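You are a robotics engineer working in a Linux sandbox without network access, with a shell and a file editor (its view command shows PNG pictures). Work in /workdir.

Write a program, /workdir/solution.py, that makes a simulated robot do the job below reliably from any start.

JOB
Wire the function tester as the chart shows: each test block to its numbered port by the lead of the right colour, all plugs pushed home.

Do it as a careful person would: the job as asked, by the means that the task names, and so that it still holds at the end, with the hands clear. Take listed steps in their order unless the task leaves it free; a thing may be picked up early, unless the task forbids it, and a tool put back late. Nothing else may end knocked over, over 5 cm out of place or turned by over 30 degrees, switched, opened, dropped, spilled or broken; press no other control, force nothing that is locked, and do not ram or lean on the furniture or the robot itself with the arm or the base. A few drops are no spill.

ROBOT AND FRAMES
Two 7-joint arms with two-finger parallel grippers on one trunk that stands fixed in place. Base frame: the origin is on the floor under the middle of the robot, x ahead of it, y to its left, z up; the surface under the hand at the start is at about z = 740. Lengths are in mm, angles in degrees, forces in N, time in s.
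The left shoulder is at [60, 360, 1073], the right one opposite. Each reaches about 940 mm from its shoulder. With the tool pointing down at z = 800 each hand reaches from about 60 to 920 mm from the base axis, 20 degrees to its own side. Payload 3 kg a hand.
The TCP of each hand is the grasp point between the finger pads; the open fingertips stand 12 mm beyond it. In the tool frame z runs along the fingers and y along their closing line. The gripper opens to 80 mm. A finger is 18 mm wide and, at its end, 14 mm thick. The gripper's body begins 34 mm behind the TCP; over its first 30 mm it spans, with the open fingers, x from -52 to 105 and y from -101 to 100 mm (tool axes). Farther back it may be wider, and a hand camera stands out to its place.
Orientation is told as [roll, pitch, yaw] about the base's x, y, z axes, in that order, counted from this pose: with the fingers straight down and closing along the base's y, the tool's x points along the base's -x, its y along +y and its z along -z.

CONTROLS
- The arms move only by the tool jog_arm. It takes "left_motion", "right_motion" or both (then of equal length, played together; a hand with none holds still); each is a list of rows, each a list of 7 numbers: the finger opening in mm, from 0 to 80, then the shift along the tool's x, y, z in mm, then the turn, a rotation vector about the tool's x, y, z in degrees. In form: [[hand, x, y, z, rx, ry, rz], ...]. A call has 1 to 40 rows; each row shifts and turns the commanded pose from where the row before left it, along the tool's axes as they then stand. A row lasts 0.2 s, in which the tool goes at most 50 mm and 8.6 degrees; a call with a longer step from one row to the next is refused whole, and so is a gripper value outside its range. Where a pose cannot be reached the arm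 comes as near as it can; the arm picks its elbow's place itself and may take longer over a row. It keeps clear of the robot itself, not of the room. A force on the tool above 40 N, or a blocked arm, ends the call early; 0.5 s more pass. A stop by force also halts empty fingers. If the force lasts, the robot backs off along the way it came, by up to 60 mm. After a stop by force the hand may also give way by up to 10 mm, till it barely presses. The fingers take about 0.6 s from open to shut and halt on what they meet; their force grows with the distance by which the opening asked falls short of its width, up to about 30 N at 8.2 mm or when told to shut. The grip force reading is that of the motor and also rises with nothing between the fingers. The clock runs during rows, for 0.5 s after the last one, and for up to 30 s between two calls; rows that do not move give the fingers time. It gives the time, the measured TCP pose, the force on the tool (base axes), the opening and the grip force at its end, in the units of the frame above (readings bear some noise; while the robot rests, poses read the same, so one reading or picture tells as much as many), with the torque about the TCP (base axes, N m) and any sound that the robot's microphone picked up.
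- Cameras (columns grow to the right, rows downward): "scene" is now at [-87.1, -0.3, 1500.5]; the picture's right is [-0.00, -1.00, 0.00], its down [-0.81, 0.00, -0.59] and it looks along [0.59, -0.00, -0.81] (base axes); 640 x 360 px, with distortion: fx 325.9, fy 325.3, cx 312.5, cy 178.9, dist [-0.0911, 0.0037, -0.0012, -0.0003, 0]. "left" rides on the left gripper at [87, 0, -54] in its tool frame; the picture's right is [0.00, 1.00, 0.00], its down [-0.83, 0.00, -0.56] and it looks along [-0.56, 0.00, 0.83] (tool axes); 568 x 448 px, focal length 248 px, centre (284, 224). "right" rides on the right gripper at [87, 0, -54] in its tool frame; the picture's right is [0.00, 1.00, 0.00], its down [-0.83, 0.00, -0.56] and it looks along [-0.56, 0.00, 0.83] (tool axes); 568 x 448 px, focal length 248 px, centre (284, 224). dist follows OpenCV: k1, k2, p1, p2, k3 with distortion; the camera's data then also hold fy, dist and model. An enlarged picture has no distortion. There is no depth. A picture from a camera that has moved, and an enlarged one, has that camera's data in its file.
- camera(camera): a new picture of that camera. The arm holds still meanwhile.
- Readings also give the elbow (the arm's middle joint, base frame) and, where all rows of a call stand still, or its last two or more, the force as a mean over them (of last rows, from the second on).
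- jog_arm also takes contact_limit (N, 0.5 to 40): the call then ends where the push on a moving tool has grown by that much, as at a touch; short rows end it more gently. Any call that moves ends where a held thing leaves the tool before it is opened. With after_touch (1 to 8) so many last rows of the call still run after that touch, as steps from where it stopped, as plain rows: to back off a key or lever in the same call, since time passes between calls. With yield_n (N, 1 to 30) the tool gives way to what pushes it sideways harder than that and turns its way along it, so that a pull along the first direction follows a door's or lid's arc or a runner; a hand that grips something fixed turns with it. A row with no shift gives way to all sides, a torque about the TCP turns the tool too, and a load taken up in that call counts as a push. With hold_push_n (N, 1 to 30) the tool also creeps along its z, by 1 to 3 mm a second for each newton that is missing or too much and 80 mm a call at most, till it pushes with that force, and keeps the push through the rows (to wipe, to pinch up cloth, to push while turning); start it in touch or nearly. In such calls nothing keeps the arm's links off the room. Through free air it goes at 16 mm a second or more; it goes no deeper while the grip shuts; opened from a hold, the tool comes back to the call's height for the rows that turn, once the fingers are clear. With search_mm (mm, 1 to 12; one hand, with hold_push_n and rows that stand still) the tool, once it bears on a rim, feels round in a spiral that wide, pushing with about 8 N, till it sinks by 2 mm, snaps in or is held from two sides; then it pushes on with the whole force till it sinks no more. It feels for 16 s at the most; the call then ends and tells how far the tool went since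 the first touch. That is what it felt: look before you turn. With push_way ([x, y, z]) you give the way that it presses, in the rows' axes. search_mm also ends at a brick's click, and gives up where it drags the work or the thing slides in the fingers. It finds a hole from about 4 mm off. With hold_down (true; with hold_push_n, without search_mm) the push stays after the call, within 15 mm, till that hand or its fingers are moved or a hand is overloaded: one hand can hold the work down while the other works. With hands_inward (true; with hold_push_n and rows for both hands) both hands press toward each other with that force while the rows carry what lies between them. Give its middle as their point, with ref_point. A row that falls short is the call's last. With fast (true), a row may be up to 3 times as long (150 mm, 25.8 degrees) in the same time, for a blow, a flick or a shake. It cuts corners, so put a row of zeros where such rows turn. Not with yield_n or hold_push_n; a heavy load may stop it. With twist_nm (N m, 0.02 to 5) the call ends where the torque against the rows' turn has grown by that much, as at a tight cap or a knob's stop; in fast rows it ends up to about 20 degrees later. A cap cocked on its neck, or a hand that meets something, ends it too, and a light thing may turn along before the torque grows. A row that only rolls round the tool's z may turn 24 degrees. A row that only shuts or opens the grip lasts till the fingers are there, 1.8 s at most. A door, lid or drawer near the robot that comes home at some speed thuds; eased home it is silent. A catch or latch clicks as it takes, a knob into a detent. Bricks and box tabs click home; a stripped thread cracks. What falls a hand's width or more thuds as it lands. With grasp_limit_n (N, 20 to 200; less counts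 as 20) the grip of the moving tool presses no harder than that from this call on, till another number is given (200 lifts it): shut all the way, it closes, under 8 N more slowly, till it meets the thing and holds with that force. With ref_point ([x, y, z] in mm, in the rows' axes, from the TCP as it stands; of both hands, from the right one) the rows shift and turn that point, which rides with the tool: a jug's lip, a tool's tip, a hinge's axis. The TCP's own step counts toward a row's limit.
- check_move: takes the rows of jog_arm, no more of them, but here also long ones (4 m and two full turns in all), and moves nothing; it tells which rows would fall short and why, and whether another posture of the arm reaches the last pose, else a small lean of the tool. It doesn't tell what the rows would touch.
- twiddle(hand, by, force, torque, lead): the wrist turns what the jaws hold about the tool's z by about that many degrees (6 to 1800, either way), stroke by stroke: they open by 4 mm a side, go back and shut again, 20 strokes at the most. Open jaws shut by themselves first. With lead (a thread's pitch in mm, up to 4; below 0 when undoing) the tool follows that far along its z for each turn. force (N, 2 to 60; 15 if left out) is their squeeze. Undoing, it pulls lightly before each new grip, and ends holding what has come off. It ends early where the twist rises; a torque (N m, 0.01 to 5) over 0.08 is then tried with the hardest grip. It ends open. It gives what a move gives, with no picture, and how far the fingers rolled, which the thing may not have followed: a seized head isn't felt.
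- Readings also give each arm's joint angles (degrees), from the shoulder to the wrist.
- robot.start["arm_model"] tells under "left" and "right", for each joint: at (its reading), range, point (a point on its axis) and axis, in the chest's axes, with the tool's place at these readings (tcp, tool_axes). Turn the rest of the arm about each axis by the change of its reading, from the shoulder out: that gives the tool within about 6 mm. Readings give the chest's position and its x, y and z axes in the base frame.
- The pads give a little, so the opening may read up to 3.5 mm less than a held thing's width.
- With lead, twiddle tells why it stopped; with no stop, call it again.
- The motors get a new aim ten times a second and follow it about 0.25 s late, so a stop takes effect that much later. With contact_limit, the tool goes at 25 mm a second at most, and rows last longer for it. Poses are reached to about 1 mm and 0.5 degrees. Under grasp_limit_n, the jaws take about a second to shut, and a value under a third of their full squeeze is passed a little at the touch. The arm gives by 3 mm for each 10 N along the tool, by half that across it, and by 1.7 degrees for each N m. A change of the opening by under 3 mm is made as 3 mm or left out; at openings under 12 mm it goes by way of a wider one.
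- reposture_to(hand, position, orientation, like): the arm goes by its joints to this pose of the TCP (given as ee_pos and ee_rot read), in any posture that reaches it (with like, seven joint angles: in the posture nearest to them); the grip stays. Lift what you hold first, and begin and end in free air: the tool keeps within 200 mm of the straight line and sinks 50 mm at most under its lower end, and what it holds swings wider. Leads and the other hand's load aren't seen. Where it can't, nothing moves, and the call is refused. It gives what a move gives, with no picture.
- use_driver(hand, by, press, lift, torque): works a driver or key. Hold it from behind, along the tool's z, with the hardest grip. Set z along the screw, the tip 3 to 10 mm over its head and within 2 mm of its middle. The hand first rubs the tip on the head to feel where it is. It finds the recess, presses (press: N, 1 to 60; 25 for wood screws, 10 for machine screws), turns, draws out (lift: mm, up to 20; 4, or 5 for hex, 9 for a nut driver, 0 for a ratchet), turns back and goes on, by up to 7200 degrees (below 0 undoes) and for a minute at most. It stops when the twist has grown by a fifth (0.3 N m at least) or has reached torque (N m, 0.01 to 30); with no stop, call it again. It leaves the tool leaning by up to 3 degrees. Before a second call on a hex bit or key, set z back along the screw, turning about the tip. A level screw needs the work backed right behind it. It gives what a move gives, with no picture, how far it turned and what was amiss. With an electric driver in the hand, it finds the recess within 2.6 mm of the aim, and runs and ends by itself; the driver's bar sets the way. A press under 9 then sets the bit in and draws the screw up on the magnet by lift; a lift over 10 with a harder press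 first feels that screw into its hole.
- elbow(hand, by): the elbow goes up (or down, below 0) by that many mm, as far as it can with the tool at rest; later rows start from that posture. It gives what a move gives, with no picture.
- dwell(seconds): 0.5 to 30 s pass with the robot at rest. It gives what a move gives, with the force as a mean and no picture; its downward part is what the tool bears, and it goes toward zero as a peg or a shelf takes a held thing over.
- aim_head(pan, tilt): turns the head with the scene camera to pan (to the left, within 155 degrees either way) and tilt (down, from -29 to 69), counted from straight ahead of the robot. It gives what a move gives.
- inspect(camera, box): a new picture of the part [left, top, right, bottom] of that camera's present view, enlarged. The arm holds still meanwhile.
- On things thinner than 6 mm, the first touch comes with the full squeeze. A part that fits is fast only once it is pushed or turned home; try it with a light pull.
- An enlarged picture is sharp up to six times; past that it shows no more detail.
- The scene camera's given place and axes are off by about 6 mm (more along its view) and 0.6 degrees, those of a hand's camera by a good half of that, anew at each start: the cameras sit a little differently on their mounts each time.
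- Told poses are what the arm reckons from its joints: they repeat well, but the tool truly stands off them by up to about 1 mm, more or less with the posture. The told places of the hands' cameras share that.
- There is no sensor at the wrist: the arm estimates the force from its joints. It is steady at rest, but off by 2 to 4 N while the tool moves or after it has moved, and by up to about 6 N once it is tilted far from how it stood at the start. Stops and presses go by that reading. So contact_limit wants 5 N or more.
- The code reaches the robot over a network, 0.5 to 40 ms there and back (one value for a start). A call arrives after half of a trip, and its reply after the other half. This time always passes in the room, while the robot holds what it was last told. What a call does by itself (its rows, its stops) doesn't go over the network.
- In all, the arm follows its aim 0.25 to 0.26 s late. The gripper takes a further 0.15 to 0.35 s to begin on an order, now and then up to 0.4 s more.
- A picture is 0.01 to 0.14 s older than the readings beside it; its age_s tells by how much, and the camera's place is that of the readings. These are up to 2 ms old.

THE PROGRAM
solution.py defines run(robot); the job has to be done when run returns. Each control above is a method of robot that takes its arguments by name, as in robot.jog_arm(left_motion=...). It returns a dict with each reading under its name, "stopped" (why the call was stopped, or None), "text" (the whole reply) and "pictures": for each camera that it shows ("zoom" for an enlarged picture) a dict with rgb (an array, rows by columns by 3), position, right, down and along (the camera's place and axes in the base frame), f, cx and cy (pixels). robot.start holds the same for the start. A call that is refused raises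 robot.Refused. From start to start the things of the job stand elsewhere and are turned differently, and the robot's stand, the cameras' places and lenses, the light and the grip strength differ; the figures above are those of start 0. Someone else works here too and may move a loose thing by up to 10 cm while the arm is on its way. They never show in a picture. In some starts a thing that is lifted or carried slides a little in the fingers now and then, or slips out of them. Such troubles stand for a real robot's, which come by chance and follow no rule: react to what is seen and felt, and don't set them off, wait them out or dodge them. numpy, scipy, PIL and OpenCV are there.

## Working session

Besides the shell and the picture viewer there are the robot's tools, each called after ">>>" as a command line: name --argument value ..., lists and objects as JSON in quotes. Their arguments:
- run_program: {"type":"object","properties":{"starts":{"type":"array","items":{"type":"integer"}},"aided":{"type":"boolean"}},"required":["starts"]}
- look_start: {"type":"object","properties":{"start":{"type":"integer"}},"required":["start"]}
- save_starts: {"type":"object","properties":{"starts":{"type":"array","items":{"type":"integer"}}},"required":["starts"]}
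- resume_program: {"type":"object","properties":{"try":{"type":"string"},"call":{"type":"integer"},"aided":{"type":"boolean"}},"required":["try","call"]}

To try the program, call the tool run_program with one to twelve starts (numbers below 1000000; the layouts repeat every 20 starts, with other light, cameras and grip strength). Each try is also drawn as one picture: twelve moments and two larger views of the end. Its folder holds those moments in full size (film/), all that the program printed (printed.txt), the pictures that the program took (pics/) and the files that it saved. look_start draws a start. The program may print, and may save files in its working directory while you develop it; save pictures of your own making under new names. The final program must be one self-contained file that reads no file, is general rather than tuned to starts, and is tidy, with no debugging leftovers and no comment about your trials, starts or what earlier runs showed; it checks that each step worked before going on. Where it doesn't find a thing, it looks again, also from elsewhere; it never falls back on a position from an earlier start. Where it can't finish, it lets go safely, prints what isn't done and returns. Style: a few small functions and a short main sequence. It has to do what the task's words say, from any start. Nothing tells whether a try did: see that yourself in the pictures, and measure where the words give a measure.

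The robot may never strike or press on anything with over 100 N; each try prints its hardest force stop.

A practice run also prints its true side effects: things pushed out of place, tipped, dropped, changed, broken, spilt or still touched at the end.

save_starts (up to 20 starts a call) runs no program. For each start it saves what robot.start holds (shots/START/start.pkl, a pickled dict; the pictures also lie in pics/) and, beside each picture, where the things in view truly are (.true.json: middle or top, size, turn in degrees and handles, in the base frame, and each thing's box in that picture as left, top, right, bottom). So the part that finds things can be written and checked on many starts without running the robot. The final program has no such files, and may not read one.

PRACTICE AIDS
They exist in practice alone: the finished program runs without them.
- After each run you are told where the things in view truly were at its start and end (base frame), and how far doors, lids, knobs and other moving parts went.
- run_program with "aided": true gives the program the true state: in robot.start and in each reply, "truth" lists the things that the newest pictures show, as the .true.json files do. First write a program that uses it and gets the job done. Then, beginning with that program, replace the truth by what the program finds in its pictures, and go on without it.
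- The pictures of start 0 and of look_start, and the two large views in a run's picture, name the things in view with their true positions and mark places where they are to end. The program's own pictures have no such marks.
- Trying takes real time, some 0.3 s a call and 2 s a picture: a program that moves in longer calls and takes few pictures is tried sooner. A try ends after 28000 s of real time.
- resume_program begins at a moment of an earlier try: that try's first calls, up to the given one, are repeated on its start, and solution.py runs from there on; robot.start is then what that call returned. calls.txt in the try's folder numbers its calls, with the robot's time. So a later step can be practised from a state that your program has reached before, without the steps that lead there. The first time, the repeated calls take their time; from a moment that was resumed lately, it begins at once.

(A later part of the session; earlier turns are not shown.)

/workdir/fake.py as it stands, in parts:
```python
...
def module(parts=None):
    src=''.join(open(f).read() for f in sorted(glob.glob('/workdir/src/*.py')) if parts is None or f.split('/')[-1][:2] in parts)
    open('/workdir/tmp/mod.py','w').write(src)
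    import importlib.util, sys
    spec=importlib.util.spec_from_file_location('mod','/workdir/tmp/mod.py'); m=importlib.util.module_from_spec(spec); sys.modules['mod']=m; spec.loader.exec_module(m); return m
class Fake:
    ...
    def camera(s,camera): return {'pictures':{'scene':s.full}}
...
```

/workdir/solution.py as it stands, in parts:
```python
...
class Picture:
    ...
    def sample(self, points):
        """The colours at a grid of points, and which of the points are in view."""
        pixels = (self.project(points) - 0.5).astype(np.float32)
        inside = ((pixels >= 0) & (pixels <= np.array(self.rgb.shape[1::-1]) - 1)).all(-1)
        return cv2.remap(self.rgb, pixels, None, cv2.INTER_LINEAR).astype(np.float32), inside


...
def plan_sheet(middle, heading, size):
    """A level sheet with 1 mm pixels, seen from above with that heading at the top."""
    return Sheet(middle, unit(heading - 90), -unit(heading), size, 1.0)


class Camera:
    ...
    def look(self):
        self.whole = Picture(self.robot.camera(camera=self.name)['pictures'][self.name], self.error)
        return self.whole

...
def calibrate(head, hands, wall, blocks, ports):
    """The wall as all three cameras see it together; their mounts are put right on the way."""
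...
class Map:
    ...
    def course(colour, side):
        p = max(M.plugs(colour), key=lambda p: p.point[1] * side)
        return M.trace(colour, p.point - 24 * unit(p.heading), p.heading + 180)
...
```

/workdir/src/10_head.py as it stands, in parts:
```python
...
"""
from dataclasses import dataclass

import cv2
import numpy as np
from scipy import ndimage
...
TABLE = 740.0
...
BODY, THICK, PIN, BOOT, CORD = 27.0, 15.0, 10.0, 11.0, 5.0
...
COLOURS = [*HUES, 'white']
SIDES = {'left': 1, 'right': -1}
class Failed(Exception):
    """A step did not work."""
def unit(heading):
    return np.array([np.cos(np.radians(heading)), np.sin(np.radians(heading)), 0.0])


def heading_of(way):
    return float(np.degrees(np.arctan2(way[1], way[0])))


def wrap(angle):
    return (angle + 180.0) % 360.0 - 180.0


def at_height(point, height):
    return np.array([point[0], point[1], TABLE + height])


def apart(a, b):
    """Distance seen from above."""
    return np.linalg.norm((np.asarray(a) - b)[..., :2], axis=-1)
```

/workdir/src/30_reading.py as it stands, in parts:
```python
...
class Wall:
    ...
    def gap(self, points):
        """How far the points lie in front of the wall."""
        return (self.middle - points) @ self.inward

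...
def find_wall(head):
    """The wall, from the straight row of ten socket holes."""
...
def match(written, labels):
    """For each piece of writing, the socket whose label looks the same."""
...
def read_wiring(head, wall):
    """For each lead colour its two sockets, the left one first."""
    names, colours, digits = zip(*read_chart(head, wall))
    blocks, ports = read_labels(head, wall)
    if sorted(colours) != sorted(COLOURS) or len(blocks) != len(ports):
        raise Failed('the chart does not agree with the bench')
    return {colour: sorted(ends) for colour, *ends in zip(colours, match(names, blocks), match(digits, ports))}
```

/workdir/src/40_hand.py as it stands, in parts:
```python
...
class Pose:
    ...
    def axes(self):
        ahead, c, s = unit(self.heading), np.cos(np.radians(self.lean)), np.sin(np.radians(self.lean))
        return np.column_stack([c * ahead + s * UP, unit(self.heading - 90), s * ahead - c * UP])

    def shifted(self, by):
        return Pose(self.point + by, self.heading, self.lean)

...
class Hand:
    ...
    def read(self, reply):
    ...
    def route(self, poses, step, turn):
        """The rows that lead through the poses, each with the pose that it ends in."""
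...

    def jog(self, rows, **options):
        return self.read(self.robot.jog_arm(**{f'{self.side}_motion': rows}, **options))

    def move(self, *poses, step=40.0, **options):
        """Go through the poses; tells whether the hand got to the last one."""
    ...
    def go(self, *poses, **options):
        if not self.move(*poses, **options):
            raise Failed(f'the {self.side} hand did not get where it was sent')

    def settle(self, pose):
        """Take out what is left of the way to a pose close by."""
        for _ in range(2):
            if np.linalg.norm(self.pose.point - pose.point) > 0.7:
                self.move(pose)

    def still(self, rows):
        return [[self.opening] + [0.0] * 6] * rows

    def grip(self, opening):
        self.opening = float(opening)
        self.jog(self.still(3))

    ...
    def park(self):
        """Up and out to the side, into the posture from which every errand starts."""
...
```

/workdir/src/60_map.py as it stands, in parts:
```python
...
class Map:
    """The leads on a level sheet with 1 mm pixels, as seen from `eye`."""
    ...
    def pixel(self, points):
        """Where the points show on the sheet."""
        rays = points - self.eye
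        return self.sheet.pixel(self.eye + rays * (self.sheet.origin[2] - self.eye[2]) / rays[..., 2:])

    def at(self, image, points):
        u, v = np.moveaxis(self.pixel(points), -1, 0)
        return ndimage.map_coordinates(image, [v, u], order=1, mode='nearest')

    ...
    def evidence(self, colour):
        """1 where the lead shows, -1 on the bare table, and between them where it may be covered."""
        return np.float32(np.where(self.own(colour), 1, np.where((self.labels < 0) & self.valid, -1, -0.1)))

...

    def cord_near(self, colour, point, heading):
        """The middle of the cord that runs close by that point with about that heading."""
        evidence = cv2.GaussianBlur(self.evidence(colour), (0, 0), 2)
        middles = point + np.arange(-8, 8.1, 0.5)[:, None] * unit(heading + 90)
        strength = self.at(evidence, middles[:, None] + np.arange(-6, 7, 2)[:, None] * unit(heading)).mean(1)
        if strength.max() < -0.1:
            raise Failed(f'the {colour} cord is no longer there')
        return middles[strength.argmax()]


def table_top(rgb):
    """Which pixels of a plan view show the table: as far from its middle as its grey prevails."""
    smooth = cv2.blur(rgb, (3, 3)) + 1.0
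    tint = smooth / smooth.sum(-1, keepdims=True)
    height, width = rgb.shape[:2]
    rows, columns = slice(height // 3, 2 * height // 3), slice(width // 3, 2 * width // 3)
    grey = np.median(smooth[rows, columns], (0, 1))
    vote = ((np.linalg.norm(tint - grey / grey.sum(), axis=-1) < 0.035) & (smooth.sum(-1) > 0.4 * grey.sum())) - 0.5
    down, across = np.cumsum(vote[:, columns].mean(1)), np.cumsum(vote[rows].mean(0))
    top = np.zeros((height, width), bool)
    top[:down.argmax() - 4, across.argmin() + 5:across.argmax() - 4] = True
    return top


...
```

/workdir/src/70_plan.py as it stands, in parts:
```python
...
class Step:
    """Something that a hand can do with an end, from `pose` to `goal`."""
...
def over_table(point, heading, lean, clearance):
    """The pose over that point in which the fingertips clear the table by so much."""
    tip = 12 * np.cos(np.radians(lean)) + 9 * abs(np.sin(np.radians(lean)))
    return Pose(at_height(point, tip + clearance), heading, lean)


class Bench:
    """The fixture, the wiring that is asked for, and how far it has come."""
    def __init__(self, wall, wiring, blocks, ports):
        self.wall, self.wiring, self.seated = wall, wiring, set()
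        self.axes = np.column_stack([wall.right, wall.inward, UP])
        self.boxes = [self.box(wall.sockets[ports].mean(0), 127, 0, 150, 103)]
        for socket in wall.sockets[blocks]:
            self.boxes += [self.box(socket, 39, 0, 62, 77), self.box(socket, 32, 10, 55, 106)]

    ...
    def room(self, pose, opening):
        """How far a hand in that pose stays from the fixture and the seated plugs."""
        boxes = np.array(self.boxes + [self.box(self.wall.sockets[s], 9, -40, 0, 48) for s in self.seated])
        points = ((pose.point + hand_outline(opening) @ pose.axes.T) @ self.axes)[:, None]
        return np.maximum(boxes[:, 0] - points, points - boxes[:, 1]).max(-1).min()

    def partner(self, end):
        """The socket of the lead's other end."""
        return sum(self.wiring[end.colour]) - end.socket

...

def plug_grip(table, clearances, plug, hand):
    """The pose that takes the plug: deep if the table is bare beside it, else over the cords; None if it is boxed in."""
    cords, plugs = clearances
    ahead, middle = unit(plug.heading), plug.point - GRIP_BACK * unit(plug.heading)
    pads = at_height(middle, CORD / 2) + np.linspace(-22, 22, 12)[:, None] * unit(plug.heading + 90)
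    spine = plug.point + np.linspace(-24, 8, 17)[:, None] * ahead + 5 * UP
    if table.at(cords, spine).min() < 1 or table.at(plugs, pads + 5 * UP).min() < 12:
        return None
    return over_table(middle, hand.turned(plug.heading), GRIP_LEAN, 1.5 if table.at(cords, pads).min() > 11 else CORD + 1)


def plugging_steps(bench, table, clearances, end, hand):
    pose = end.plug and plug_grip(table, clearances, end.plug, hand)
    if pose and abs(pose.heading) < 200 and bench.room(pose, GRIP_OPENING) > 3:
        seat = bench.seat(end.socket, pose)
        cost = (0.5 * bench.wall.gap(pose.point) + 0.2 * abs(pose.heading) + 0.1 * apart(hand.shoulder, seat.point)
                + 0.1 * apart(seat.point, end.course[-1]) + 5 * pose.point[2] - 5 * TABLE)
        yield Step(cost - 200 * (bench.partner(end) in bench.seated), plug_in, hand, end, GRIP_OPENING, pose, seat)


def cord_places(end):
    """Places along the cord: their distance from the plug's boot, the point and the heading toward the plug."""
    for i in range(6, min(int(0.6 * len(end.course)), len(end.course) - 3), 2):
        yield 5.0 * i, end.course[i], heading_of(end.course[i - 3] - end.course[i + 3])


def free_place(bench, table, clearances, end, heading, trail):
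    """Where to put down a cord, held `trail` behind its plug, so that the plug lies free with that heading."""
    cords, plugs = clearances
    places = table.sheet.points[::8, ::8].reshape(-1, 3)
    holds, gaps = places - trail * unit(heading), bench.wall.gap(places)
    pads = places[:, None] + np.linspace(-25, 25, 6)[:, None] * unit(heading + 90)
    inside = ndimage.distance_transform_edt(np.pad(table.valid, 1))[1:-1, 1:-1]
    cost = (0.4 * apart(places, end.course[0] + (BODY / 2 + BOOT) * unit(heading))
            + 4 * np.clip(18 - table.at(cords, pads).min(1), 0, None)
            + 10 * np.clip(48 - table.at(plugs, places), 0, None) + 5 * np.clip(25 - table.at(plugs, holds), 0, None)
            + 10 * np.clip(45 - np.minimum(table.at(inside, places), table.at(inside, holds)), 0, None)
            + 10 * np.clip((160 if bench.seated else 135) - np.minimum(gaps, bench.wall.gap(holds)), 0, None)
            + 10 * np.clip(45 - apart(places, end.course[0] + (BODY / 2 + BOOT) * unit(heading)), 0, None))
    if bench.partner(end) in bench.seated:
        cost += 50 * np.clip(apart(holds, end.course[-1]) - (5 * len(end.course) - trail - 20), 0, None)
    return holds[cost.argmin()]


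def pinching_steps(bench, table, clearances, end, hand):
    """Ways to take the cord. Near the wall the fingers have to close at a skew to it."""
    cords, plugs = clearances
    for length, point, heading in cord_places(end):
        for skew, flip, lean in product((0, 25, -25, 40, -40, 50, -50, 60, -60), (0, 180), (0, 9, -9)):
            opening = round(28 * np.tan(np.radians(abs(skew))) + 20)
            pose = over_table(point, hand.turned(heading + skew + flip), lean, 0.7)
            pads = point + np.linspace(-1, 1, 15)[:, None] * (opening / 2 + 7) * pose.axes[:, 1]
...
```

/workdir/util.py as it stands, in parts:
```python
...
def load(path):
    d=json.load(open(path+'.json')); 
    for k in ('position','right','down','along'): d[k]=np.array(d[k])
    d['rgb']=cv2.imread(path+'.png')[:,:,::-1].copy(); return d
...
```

```bash
cd /workdir && python3 - <<'E'
s=open('/workdir/src/70_plan.py').read()
a=s.index('def plugging_steps')
s=s[:a]+'''def plugging_steps(bench, table, clearances, end, hand):
    """The way to carry the plug to its socket, if it can be taken as it lies."""
    pose = end.plug and plug_grip(table, clearances, end.plug, hand)
    if pose and abs(pose.heading) < 200 and bench.room(pose, GRIP_OPENING) > 3:
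        seat = bench.seat(end.socket, pose)
        cost = (0.5 * bench.wall.gap(pose.point) + 0.2 * abs(pose.heading) + 0.1 * apart(hand.shoulder, seat.point)
                + 0.1 * apart(seat.point, end.course[-1]) + 5 * (pose.point[2] - TABLE)
                - 100 * (bench.partner(end) in bench.seated) + bench.distrust(plug_in, pose.point))
        yield Step(cost, plug_in, hand, end, GRIP_OPENING, pose, seat)


def cord_places(end):
    """Places along the cord: their distance from the plug's boot, the point and the heading toward the plug."""
    for i in range(6, min(int(0.6 * len(end.course)), len(end.course) - 3), 2):
        yield 5.0 * i, end.course[i], heading_of(end.course[i - 3] - end.course[i + 3])


def best_pinch(bench, table, clearances, end, hand, flip):
    """The best way to take the cord, with the camera toward the plug or (flip) away from it.

    Near the wall the hand only has room if the fingers close at a skew to the cord.
    """
    ways = []
    for length, point, heading in cord_places(end):
        cost = 0.6 * abs(length - 45) + 0.1 * apart(hand.shoulder, point) + bench.distrust(lay_out, point)
        for skew, lean in product((0, 25, -25, 40, -40, 50, -50, 60, -60), (0, 9, -9)):
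            pose = over_table(point, hand.turned(heading + skew + flip), lean, 0.7)
            to_wall = unit(heading + skew) @ bench.wall.inward
            if abs(pose.heading) < 235 and bench.wall.gap(point) > 30:
                ways.append((cost + 0.7 * abs(skew) + abs(lean) + 20 * to_wall, pose, skew, length))
    for cost, pose, skew, length in sorted(ways, key=lambda way: way[0]):
        opening = round(28 * np.tan(np.radians(abs(skew))) + 20)
        pads = at_height(pose.point, CORD / 2) + np.linspace(-1, 1, 15)[:, None] * (opening / 2 + 7) * unit(pose.heading + 90)
        if table.at(clearances[0], pads).min() > 11.5 and table.at(clearances[1], pads).min() > 16 and bench.room(pose, opening) > 3:
            return cost, opening, pose, pose.heading - skew, length


def free_place(bench, table, clearances, end, heading, trail):
    """Where to put down a cord, held `trail` behind its plug, so that the plug lies free with that heading."""
    def lack(value, wanted):
        return np.clip(wanted - value, 0, None)

    cords, plugs = clearances
    places = table.sheet.points[::8, ::8].reshape(-1, 3)
    holds, moved = places - trail * unit(heading), apart(places, end.plug.point if end.plug else end.course[0])
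    pads = places[:, None] + np.linspace(-25, 25, 6)[:, None] * unit(heading + 90)
    inside = ndimage.distance_transform_edt(np.pad(table.valid, 1))[1:-1, 1:-1]
    cost = 0.4 * moved + 10 * lack(moved, 45) + 4 * lack(table.at(cords, pads).min(1), 18)
    for points, from_plugs in ((places, 45), (holds, 25)):
        cost += 10 * (lack(table.at(plugs, points), from_plugs) + lack(table.at(inside, points), 45)
                      + lack(bench.wall.gap(points), 160 if bench.seated else 135))
    if bench.partner(end) in bench.seated:
        cost += 50 * lack(5 * len(end.course) - trail - 10, apart(holds, end.course[-1]))
    return holds[cost.argmin()]


def laying_steps(bench, table, clearances, end, hand):
    """Ways to carry the end by its cord to a free place, and lay it there along the wall."""
    wanted = bench.wall.heading + 90 * np.sign(bench.partner(end) - end.socket)
    for flip in (0, 180):
        pinch = best_pinch(bench, table, clearances, end, hand, flip)
        if pinch:
            cost, opening, pose, square, length = pinch
            heading = square + np.clip(wrap(wanted + flip - square), -50, 50)
            place = free_place(bench, table, clearances, end, heading - flip, length + BODY / 2 + BOOT)
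            yield Step(cost + max(abs(heading) - 180, 0), lay_out, hand, end, opening, pose, over_table(place, heading, 0, 9))


def raking_steps(bench, table, clearances, end, hand):
    """Ways to set the shut fingers down between the wall and the cord, and draw it out."""
    for length, point, heading in cord_places(end):
        draw = 85 - bench.wall.gap(point)
        if draw < 15 or abs(unit(heading) @ bench.wall.inward) > 0.6:
            continue
        path = point - np.linspace(-18, draw + 10, 12)[:, None] * bench.wall.inward
        clutter = sum(np.clip(22 - table.at(clearance, path), 0, None).mean() for clearance in clearances)
        cost = 120 + 0.3 * abs(length - 90) + 10 * clutter + 0.1 * apart(hand.shoulder, point) + bench.distrust(rake, point)
        for behind, (turn, lean) in product((14, 9, 6, 3), ((180, -10), (180, -20), (180, -28), (0, 35), (0, 44))):
            pose = over_table(point + behind * bench.wall.inward, hand.turned(bench.wall.heading + turn), lean, 0.7)
            if behind >= 14 - 0.25 * abs(lean) - 6 * (turn == 0) and bench.room(pose, 0) > 1.5:
                goal = pose.shifted(-(draw + behind) * bench.wall.inward)
                yield Step(cost + 8 * max(9 - behind, 0) + abs(lean), rake, hand, end, 0, pose, goal)
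                break


def next_step(bench, table, hands):
    """First clear the foot of the wall, then plug in what lies free, and only then free the rest."""
    ends = [end for colour in COLOURS for end in bench.ends(table, colour)]
    clearances = {colour: table.clearances(colour) for colour in COLOURS}
    cramped = [end for end in ends if not end.plug or bench.room(grip_pose(end.plug, end.plug.heading, 1.5), GRIP_OPENING) <= 3]
    stages = [(cramped, (laying_steps, raking_steps)), (ends, (plugging_steps,)), (ends, (laying_steps, raking_steps))]
    for most in (DISTRUST, np.inf):
        for some, kinds in stages:
            steps = [step for end, kind, hand in product(some, kinds, hands)
                     for step in kind(bench, table, clearances[end.colour], end, hand) if step.cost < most]
            for step in sorted(steps, key=lambda step: step.cost)[:12]:
                if step.hand.reaches(step.pose.at_height(150), step.pose, step.pose.at_height(CARRY), step.goal.at_height(CARRY), step.goal):
                    return step
    raise Failed('no hand can get at a loose lead')


'''
s=s.replace('''def plug_grip(table''','''def grip_pose(plug, heading, clearance):
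    return over_table(plug.point - GRIP_BACK * unit(heading), heading, GRIP_LEAN, clearance)


def plug_grip(table''')
s=s.replace('''    return over_table(middle, hand.turned(plug.heading), GRIP_LEAN, 1.5 if''','''    return grip_pose(plug, hand.turned(plug.heading), 1.5 if''')
s=s.replace("self.wall, self.wiring, self.seated = wall, wiring, set()","self.wall, self.wiring, self.seated, self.setbacks = wall, wiring, set(), []")
s=s.replace('''    def partner(self''','''    def distrust(self, action, point):
        """An extra cost for doing again what has failed at that place."""
        return 2 * DISTRUST * sum(step.action is action and apart(step.pose.point, point) < 20 for step in self.setbacks)

    def partner(self''')
open('/workdir/src/70_plan.py','w').write(s)

s=open('/workdir/src/60_map.py').read()
a=s.index('    def cord_near'); b=s.index('def table_top')
s=s[:a]+'''    def cord_across(self, colour, point, heading):
        """Where the cord crosses the line through that point with that heading."""
        line = at_height(point, CORD / 2) + np.arange(-12, 12.1, 0.5)[:, None] * unit(heading)
        strength = self.at(cv2.GaussianBlur(self.evidence(colour), (0, 0), 2), line)
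        if strength.max() < 0:
            raise Failed(f'the {colour} cord is no longer there')
        return line[strength.argmax()]


'''+s[b:]
open('/workdir/src/60_map.py','w').write(s)

s=open('/workdir/src/10_head.py').read()
s=s.replace("from dataclasses import dataclass\n","from dataclasses import dataclass\nfrom functools import lru_cache\nfrom itertools import product\n")
s=s.replace("HUES =","GRIP_BACK, GRIP_LEAN, GRIP_OPENING = 4.5, 15.0, 28\nCARRY, DISTRUST = 90.0, 1000.0\nHUES =")
open('/workdir/src/10_head.py','w').write(s)

s=open('/workdir/src/40_hand.py').read()
s=s.replace('''    def jog(self''','''    def turned(self, heading):
        """That heading, counted the way round in which this arm's wrist gets there."""
        return self.sign * ((self.sign * heading + 35) % 360 - 35)

    def reaches(self, *poses):
        rows = [row for row, _ in self.route(poses, 150.0, 30.0)]
        return 'every row is in reach' in self.robot.check_move(**{f'{self.side}_motion': rows})

    def jog(self''')
open('/workdir/src/40_hand.py','w').write(s)
E
cat > src/80_steps.py <<'E'
# ---------------------------------------------------------------- the steps

def look_down(step, wall):
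    """Bring the hand over its pose; the map of what lies there now."""
    step.hand.opening = float(step.opening)
    step.hand.go(step.pose.at_height(150), step.pose.at_height(CARRY))
    picture = step.hand.camera.look()
    sheet = plan_sheet(at_height(step.pose.point, CORD / 2), step.pose.heading, (120, 120))
    return Map(sheet, *picture.sample(sheet.points), picture.position, wall)


def set_down(hand, pose):
    hand.go(pose.at_height(40))
    hand.go(pose, contact_limit=8)


def check_hold(hand, widths):
    if not widths[0] < hand.width < widths[1]:
        raise Failed(f'the {hand.side} hand does not hold what it should')


def let_go(hand, opening):
    hand.grip(opening)
    hand.move(hand.pose.at_height(CARRY), step=15)


def put_back(hand, pose, opening):
    """Return what the hand may hold to where it came from."""
    if hand.width > 1 and apart(hand.pose.point, pose.point) > 5:
        hand.move(hand.pose.at_height(CARRY), pose.at_height(CARRY), contact_limit=15)
    if hand.width > 1:
        hand.move(hand.pose.at_height(pose.point[2] - TABLE + 3), contact_limit=8)
    let_go(hand, opening)


def push_home(hand, seat, wall):
    """Feel for the hole, push till the plug snaps in, and try it with a light pull."""
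    way = (hand.axes.T @ wall.inward).tolist()
    hand.move(seat.shifted(-3 * wall.inward), contact_limit=6)
    heard = hand.reply['text']
    for push, search in ((20, 6), (28, 10)):
        if 'snap' not in heard:
            heard = hand.jog(hand.still(5), hold_push_n=push, push_way=way, search_mm=search)['text']
    if 'snap' not in heard:
        raise Failed('the plug did not snap in')


def plug_in(bench, step):
    hand, colour, wall = step.hand, step.end.colour, bench.wall
    view = look_down(step, wall)
    plugs = [plug for plug in view.plugs(colour)
             if apart(plug.point, step.end.plug.point) < 12 and abs(wrap(plug.heading - step.end.plug.heading)) < 25]
    pose = plugs and plug_grip(view, view.clearances(colour), plugs[0], hand)
    if not pose or bench.room(pose, GRIP_OPENING) < 0:
        raise Failed(f'the {colour} plug does not lie free where it was seen')
    set_down(hand, pose)
    seat = bench.seat(step.end.socket, hand.pose)
    ready = seat.shifted(-(PIN + 12) * wall.inward)
    hand.grip(0)
    try:
        check_hold(hand, PLUG_WIDTHS)
        hand.go(pose.at_height(CARRY), ready.at_height(CARRY), ready, contact_limit=12)
        check_hold(hand, PLUG_WIDTHS)
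        hand.settle(ready)
        push_home(hand, seat, wall)
    except Failed:
        if wall.gap(hand.pose.point) < wall.gap(ready.point):
            hand.move(hand.pose.shifted(-20 * wall.inward), contact_limit=20)
        put_back(hand, pose, GRIP_OPENING)
        raise
    bench.seated.add(step.end.socket)
    let_go(hand, 24)


def lay_out(bench, step):
    hand = step.hand
    middle = look_down(step, bench.wall).cord_across(step.end.colour, step.pose.point, step.pose.heading + 90)
    pose = over_table(middle, step.pose.heading, step.pose.lean, 0.7)
    set_down(hand, pose if bench.room(pose, step.opening) > 0 else step.pose)
    hand.grip(0)
    try:
        check_hold(hand, CORD_WIDTHS)
        hand.go(pose.at_height(CARRY), step.goal.at_height(CARRY), contact_limit=10)
        check_hold(hand, CORD_WIDTHS)
    except Failed:
        put_back(hand, pose, step.opening)
        raise
    hand.move(step.goal, contact_limit=8)
    let_go(hand, 20)


def rake(bench, step):
    hand = step.hand
    hand.opening = 0.0
    hand.go(step.pose.at_height(150))
    set_down(hand, step.pose)
    hand.go(step.goal, contact_limit=12)
    hand.move(step.goal.shifted(4 * bench.wall.inward).at_height(CARRY), step=15)


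E
sed -i 's/^CARRY, DISTRUST = 90.0, 1000.0/PLUG_WIDTHS, CORD_WIDTHS = (11.0, 16.5), (0.8, 9.0)\nCARRY, DISTRUST = 90.0, 1000.0/' src/10_head.py
cat > src/90_main.py <<'E'
# ---------------------------------------------------------------- the job

def read_bench(robot, head, hands):
    """Read the chart and measure the fixture; if that fails, again with the head at other angles."""
    for pan, tilt in ((0, 47), (6, 43), (-6, 51), (12, 47)):
        robot.aim_head(pan=pan, tilt=tilt)
        head.look()
        try:
            wall = find_wall(head)
            wiring, blocks, ports = read_wiring(head, wall)
            return Bench(calibrate(head, hands, wall, blocks, ports), wiring, blocks, ports)
        except Failed as reason:
            print(f'Looking again: {reason}.')
    raise Failed('the chart or the sockets cannot be made out')


def wire(bench, head, hands):
    for _ in range(60):
        table = survey(head, hands, bench.wall)
        if len(bench.seated) == len(bench.wall.sockets):
            return
        step = next_step(bench, table, hands)
        try:
            step.action(bench, step)
        except Failed as reason:
            print(f'Trying otherwise: {reason}.')
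            bench.setbacks.append(step)
        step.hand.park()
    raise Failed('too many steps have failed')


def run(robot):
    head, hands = Camera(robot, 'scene'), [Hand(robot, side) for side in SIDES]
    for hand in hands:
        hand.park()
    try:
        wire(read_bench(robot, head, hands), head, hands)
        print('All leads are plugged in as the chart shows.')
    except Failed as reason:
        print(f'Not done: {reason}.')
E
python3 - <<'E'
s=open('/workdir/src/30_reading.py').read()
s=s.replace('''"""For each lead colour its two sockets, the left one first."""''','''"""For each lead colour its two sockets, the left one first; and which sockets are blocks and which ports."""''')
s=s.replace('''    return {colour: sorted(ends) for colour, *ends in zip(colours, match(names, blocks), match(digits, ports))}''','''    wiring = {colour: sorted(ends) for colour, *ends in zip(colours, match(names, blocks), match(digits, ports))}
    return wiring, list(blocks), list(ports)''')
open('/workdir/src/30_reading.py','w').write(s)
E
cat > x_dev.py <<'E'

# ======== development hooks
import pickle, time, builtins
np.set_printoptions(precision=1, suppress=True, linewidth=220)
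LOG = open('log.txt', 'w')
def log(*a): builtins.print(*a, file=LOG, flush=True)
def print(*a): log('>>>', *a); builtins.print(*a) if 'ot done' in a[0] or 'All' in a[0] else None
def save(name, rgb): cv2.imwrite(name + '.jpg', np.uint8(np.clip(rgb, 0, 255))[:, :, ::-1], [1, 92])
S = dict(n=0, calls=0)
_jog = Hand.jog
def jog(self, rows, **o):
    r = _jog(self, rows, **o)
    extra = [l for l in r['text'].split('\n') if any(k in l for k in ('heard', 'first touch', 'search', 'felt'))]
    log(f"   {r['clock']:.0f}s", self.side[0], len(rows), {k: v for k, v in o.items() if k != 'push_way'} or '', self.pose.point - [0, 0, TABLE], round(self.pose.heading), round(self.pose.lean), 'w', self.width, 'F', self.force, self.joints.astype(int), r['stopped'] or '', *extra)
    return r
Hand.jog = jog
_reaches = Hand.reaches
def reaches(self, *poses):
    rows = [row for row, _ in self.route(poses, 150.0, 30.0)]
    ok = _reaches(self, *poses)
    if not ok: log('  unreach', self.side, poses[1].point, round(poses[1].heading), poses[1].lean, poses[-1].point, round(poses[-1].heading), self.robot.check_move(**{f'{self.side}_motion': rows})['text'][:260])
    return ok
Hand.reaches = reaches
_init = Map.__init__
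def init(self, sheet, rgb, valid, eye, wall):
    _init(self, sheet, rgb, valid, eye, wall); self.rgb = rgb
    if rgb.shape[1] < 200:
        pal = np.array([[255,40,40],[255,230,0],[0,200,0],[40,90,255],[255,255,255],[70,70,70]])
        save(f"h{S['n']:02d}", cv2.resize(np.hstack([rgb, np.float32(pal[self.labels])]), None, fx=2, fy=2))
Map.__init__ = init
_next = next_step
def next_step(bench, table, hands):
    S['n'] += 1; t = time.time(); im = np.uint8(table.rgb).copy()
    pickle.dump(dict(rgb=im.copy(), valid=np.packbits(table.valid), eye=table.eye, sockets=bench.wall.sockets, seated=set(bench.seated), origin=table.sheet.origin), open(f"m{S['n']:02d}.pkl", 'wb'))
    try: step = _next(bench, table, hands)
    except Failed: save(f"m{S['n']:02d}", im); raise
    P = lambda p: tuple(int(v) for v in table.sheet.pixel(p))
    for pose, c in ((step.pose, (255, 0, 255)), (step.goal, (0, 255, 255))):
        w = (step.opening / 2 + 14) * pose.axes[:, 1]
        cv2.line(im, P(pose.point - w), P(pose.point + w), c, 2); cv2.line(im, P(pose.point), P(pose.point + 15 * unit(pose.heading)), c, 1)
    cv2.putText(im, f"{S['n']} {step.action.__name__} {step.end.colour}", (90, 370), 0, 0.9, (255, 255, 0), 2)
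    save(f"m{S['n']:02d}", im)
    log(f"STEP {S['n']}", step.action.__name__, step.end.colour, step.end.socket, step.hand.side, 'cost', round(step.cost), 'open', step.opening, step.pose.point - [0, 0, TABLE], round(step.pose.heading), step.pose.lean, '->', step.goal.point - [0, 0, TABLE], round(step.goal.heading), 'gap', round(bench.wall.gap(step.pose.point)), f'{time.time() - t:.1f}s')
    return step
_survey = survey
def survey(head, hands, wall):
    t = _survey(head, hands, wall); save('end', t.rgb); return t
E
cat > mkd.sh <<'E'
#!/bin/bash
cd /workdir; cat src/*.py x_dev.py $1 > solution.py; python3 -c "import ast;ast.parse(open('solution.py').read())"
E
chmod +x mkd.sh; ./mkd.sh
cat > t_first.py <<'E'
import numpy as np, cv2, types, time, sys
from fake import module, Fake
m=module(); np.set_printoptions(precision=0,suppress=True)
import pickle
start=pickle.load(open('shots/0/start.pkl','rb'))
rob=types.SimpleNamespace(start=start)
hands=[m.Hand(rob,s) for s in m.SIDES]; m.Hand.reaches=lambda *a:True
W={'red':[0,4],'blue':[1,6],'yellow':[2,3],'green':[5,8],'white':[7,9]}
for n in range(20):
    r=Fake(n); head=m.Camera(r,'scene'); head.look(); wall=m.find_wall(head)
    M=m.survey(head,hands,wall); t=time.time(); b=m.Bench(wall,W,[0,1,2,8,9],[3,4,5,6,7])
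    s=m.next_step(b,M,hands)
    print(n,s.action.__name__,s.end.colour,s.end.socket,s.hand.side,round(s.cost),s.opening,s.pose.point,round(s.pose.heading),s.pose.lean,'gap',round(wall.gap(s.pose.point)),s.goal.point,round(s.goal.heading),round(time.time()-t,1))
E
python3 t_first.py
```

```text
0 lay_out red 0 right 141 68 [466. 240. 753.] -151 0 gap 59 [389. 238. 761.] -90 1.3
1 lay_out red 0 left 125 68 [439. 294. 754.] 139 -9 gap 76 [379. 260. 761.] 90 1.5
2 lay_out red 4 right 52 33 [ 440. -295.  753.] -110 0 gap 94 [ 398. -293.  761.] -90 0.9
3 lay_out yellow 2 left 74 68 [426.  87. 753.] 146 0 gap 80 [369. 106. 761.] 90 1.0
4 lay_out red 0 left 88 68 [499. 236. 754.] 152 -9 gap 67 [374. 241. 761.] 90 1.1
5 lay_out white 9 right 85 68 [ 587. -123.  753.] -150 0 gap 81 [515.  30. 761.] -90 1.5
6 lay_out red 0 left 76 68 [531. 308. 753.] 143 0 gap 88 [483. 307. 761.] 90 1.2
7 lay_out red 4 right 65 43 [ 502. -267.  753.] -126 0 gap 103 [ 388. -380.  761.] -91 0.9
8 lay_out red 4 right 70 20 [ 447. -236.  753.] -84 0 gap 114 [ 418. -174.  761.] -91 0.9
9 lay_out red 0 left 57 43 [434. 216. 753.] 134 0 gap 93 [327. 260. 761.] 90 1.4
10 lay_out yellow 2 left 67 53 [488. 231. 753.] 143 0 gap 83 [403. 214. 761.] 89 0.8
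11 lay_out white 9 right 105 43 [ 469. -104.  754.] -31 9 gap 56 [ 388. -147.  761.] -90 0.8
12 lay_out green 5 left 94 33 [487. 196. 754.] 52 9 gap 82 [376. 285. 761.] 91 1.1
13 lay_out red 4 right 89 68 [ 522. -196.  753.] -147 0 gap 60 [ 446. -226.  761.] -90 1.4
14 lay_out red 4 right 81 68 [ 526. -124.  753.] -145 0 gap 86 [ 476. -215.  761.] -90 1.5
15 lay_out red 4 right 60 43 [ 422. -122.  753.] -134 0 gap 93 [378. -94. 761.] -89 0.7
16 lay_out white 9 right 66 53 [ 494. -324.  753.] -141 0 gap 87 [ 445. -295.  761.] -90 1.4
17 lay_out yellow 2 left 96 68 [604. 133. 754.] 152 -9 gap 66 [429. 168. 761.] 91 1.2
18 rake yellow 2 left 203 0 [530.  52. 756.] 180 -28 gap 29 [474.  52. 756.] 180 1.3
19 lay_out red 0 left 84 68 [507. 212. 754.] 149 -9 gap 67 [438. 240. 761.] 90 1.5
```

>>> run_program --starts '[2,3,7,10]' --aided true

```text
start 2: the program ran to its end; ended at 2008 s after 1190 calls; force stops 2, the hardest at 40 N; side effects: test green lead is still touched; picture: runs/013_start2/film.png
truly, at the start (base frame, mm): red lead middle [421.0, -88.0, 743.0]; red plug middle [404.0, 187.0, 747.0], turned -86.0 degrees; red plug middle [433.0, -364.0, 747.0], turned -94.0 degrees; blue lead middle [281.0, 104.0, 743.0]; blue plug middle [282.0, 380.0, 747.0], turned -89.0 degrees; blue plug middle [285.0, -172.0, 747.0], turned -84.0 degrees; yellow lead middle [456.0, 12.0, 743.0]; yellow plug middle [460.0, 198.0, 747.0], turned -102.0 degrees; yellow plug middle [448.0, -174.0, 747.0], turned -80.0 degrees; green lead middle [320.0, 13.0, 743.0]; green plug middle [302.0, 228.0, 747.0], turned -84.0 degrees; green plug middle [344.0, -202.0, 747.0], turned -89.0 degrees; white lead middle [378.0, -18.0, 743.0]; white plug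 middle [364.0, 207.0, 747.0], turned -87.0 degrees; white plug middle [388.0, -244.0, 747.0], turned -80.0 degrees; wiring chart middle [767.0, -86.0, 906.0], turned -92.0 degrees
truly, at the end (base frame, mm): red lead middle [379.0, 339.0, 750.0]; red plug middle [454.0, 504.0, 751.0], turned -110.0 degrees; red plug middle [415.0, 104.0, 748.0], turned 121.0 degrees; blue lead middle [341.0, 84.0, 751.0]; blue plug middle [262.0, 306.0, 752.0], turned -31.0 degrees; blue plug middle [508.0, -75.0, 780.0], turned 141.0 degrees; yellow lead middle [421.0, 98.0, 764.0]; yellow plug middle [508.0, 165.0, 780.0], turned 90.0 degrees; yellow plug middle [508.0, 59.0, 780.0], turned 93.0 degrees; green lead middle [365.0, -523.0, 958.0]; green plug middle [388.0, -526.0, 1005.0], turned -82.0 degrees; green plug middle [363.0, -532.0, 764.0], turned -157.0 degrees; white lead middle [417.0, -219.0, 757.0]; white plug middle [508.0, -119.0, 780.0], turned 162.0 degrees; white plug middle [508.0, -360.0, 780.0], turned 167.0 degrees
Not done: too many steps have failed.

start 3: the program ran to its end; ended at 992 s after 615 calls; force stops 2, the hardest at 40 N; side effects: test yellow lead is still touched; test yellow lead b does not stay where it was left; picture: runs/013_start3/film.png
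truly, at the start (base frame, mm): red lead middle [498.0, -49.0, 743.0]; red plug middle [494.0, 226.0, 747.0], turned -89.0 degrees; red plug middle [496.0, -325.0, 747.0], turned -97.0 degrees; blue lead middle [363.0, 55.0, 743.0]; blue plug middle [321.0, 327.0, 747.0], turned -80.0 degrees; blue plug middle [410.0, -217.0, 747.0], turned -75.0 degrees; yellow lead middle [445.0, -33.0, 743.0]; yellow plug middle [441.0, 153.0, 747.0], turned -99.0 degrees; yellow plug middle [446.0, -219.0, 747.0], turned -77.0 degrees; green lead middle [336.0, -98.0, 744.0]; green plug middle [326.0, 117.0, 747.0], turned -106.0 degrees; green plug middle [358.0, -313.0, 747.0], turned -85.0 degrees; white lead middle [325.0, 0.0, 743.0]; white plug middle [350.0, 224.0, 747.0], turned -93.0 degrees; white plug middle [306.0, -223.0, 747.0], turned -88.0 degrees; wiring chart middle [770.0, 103.0, 906.0], turned -93.0 degrees
truly, at the end (base frame, mm): red lead middle [412.0, 191.0, 751.0]; red plug middle [462.0, 402.0, 748.0], turned -85.0 degrees; red plug middle [508.0, 65.0, 780.0], turned -90.0 degrees; blue lead middle [407.0, 111.0, 757.0]; blue plug middle [508.0, 309.0, 780.0], turned 38.0 degrees; blue plug middle [508.0, -25.0, 781.0], turned 16.0 degrees; yellow lead middle [415.0, 558.0, 954.0]; yellow plug middle [419.0, 583.0, 778.0], turned 107.0 degrees; yellow plug middle [349.0, 531.0, 1043.0], turned 11.0 degrees; green lead middle [405.0, -82.0, 759.0]; green plug middle [508.0, 20.0, 780.0], turned 123.0 degrees; green plug middle [505.0, -194.0, 779.0], turned 115.0 degrees; white lead middle [372.0, 57.0, 748.0]; white plug middle [442.0, 228.0, 747.0], turned -160.0 degrees; white plug middle [408.0, -147.0, 748.0], turned -129.0 degrees
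Not done: no hand can get at a loose lead.

start 7: the program ran to its end; ended at 1383 s after 860 calls; force stops 0; side effects: test red lead a on the floor; test red lead b on the floor; picture: runs/013_start7/film.png
truly, at the start (base frame, mm): red lead middle [512.0, -74.0, 743.0]; red plug middle [498.0, 201.0, 747.0], turned -87.0 degrees; red plug middle [522.0, -350.0, 747.0], turned -95.0 degrees; blue lead middle [396.0, -88.0, 743.0]; blue plug middle [430.0, 186.0, 747.0], turned -96.0 degrees; blue plug middle [367.0, -362.0, 747.0], turned -91.0 degrees; yellow lead middle [556.0, -24.0, 743.0]; yellow plug middle [568.0, 162.0, 747.0], turned -105.0 degrees; yellow plug middle [540.0, -209.0, 747.0], turned -82.0 degrees; green lead middle [443.0, -223.0, 743.0]; green plug middle [433.0, -8.0, 747.0], turned -86.0 degrees; green plug middle [458.0, -438.0, 747.0], turned -91.0 degrees; white lead middle [472.0, -59.0, 743.0]; white plug middle [464.0, 167.0, 747.0], turned -89.0 degrees; white plug middle [474.0, -285.0, 747.0], turned -82.0 degrees
truly, at the end (base frame, mm): red lead middle [372.0, -134.0, 7.0]; red plug middle [389.0, -123.0, 12.0], turned -158.0 degrees; red plug middle [305.0, -284.0, 11.0], turned -118.0 degrees; blue lead middle [494.0, 28.0, 755.0]; blue plug middle [608.0, 210.0, 780.0], turned 52.0 degrees; blue plug middle [606.0, -124.0, 779.0], turned -125.0 degrees; yellow lead middle [516.0, 50.0, 761.0]; yellow plug middle [608.0, 116.0, 780.0], turned 162.0 degrees; yellow plug middle [608.0, 10.0, 780.0], turned -6.0 degrees; green lead middle [510.0, -196.0, 760.0]; green plug middle [608.0, -80.0, 780.0], turned 69.0 degrees; green plug middle [608.0, -295.0, 780.0], turned 127.0 degrees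; white lead middle [509.0, -272.0, 758.0]; white plug middle [608.0, -170.0, 780.0], turned -68.0 degrees; white plug middle [608.0, -409.0, 780.0], turned 130.0 degrees
Not done: no hand can get at a loose lead.

start 10: the program ran to its end; ended at 722 s after 399 calls; force stops 1, the hardest at 40 N; side effects: none; picture: runs/013_start10/film.png
truly, at the start (base frame, mm): red lead middle [453.0, 107.0, 743.0]; red plug middle [452.0, 383.0, 747.0], turned -90.0 degrees; red plug middle [449.0, -168.0, 747.0], turned -97.0 degrees; blue lead middle [343.0, 153.0, 743.0]; blue plug middle [376.0, 427.0, 747.0], turned -95.0 degrees; blue plug middle [314.0, -121.0, 747.0], turned -90.0 degrees; yellow lead middle [507.0, 117.0, 743.0]; yellow plug middle [481.0, 301.0, 747.0], turned -93.0 degrees; yellow plug middle [530.0, -67.0, 747.0], turned -70.0 degrees; green lead middle [358.0, 1.0, 743.0]; green plug middle [367.0, 216.0, 747.0], turned -92.0 degrees; green plug middle [353.0, -215.0, 747.0], turned -96.0 degrees; white lead middle [408.0, -115.0, 743.0]; white plug middle [436.0, 109.0, 747.0], turned -98.0 degrees; white plug middle [375.0, -339.0, 747.0], turned -91.0 degrees; wiring chart middle [832.0, -25.0, 906.0], turned -84.0 degrees
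truly, at the end (base frame, mm): red lead middle [458.0, 210.0, 754.0]; red plug middle [558.0, 405.0, 780.0], turned 64.0 degrees; red plug middle [558.0, 65.0, 780.0], turned -178.0 degrees; blue lead middle [440.0, 144.0, 756.0]; blue plug middle [558.0, 310.0, 780.0], turned 61.0 degrees; blue plug middle [558.0, -25.0, 780.0], turned 81.0 degrees; yellow lead middle [500.0, 119.0, 785.0]; yellow plug middle [558.0, 214.0, 780.0], turned -73.0 degrees; yellow plug middle [558.0, 110.0, 780.0], turned 66.0 degrees; green lead middle [456.0, -88.0, 760.0]; green plug middle [558.0, 20.0, 780.0], turned 123.0 degrees; green plug middle [558.0, -195.0, 780.0], turned -81.0 degrees; white lead middle [471.0, -173.0, 761.0]; white plug middle [558.0, -70.0, 781.0], turned 89.0 degrees; white plug middle [558.0, -310.0, 780.0], turned 175.0 degrees
All leads are plugged in as the chart shows.
```

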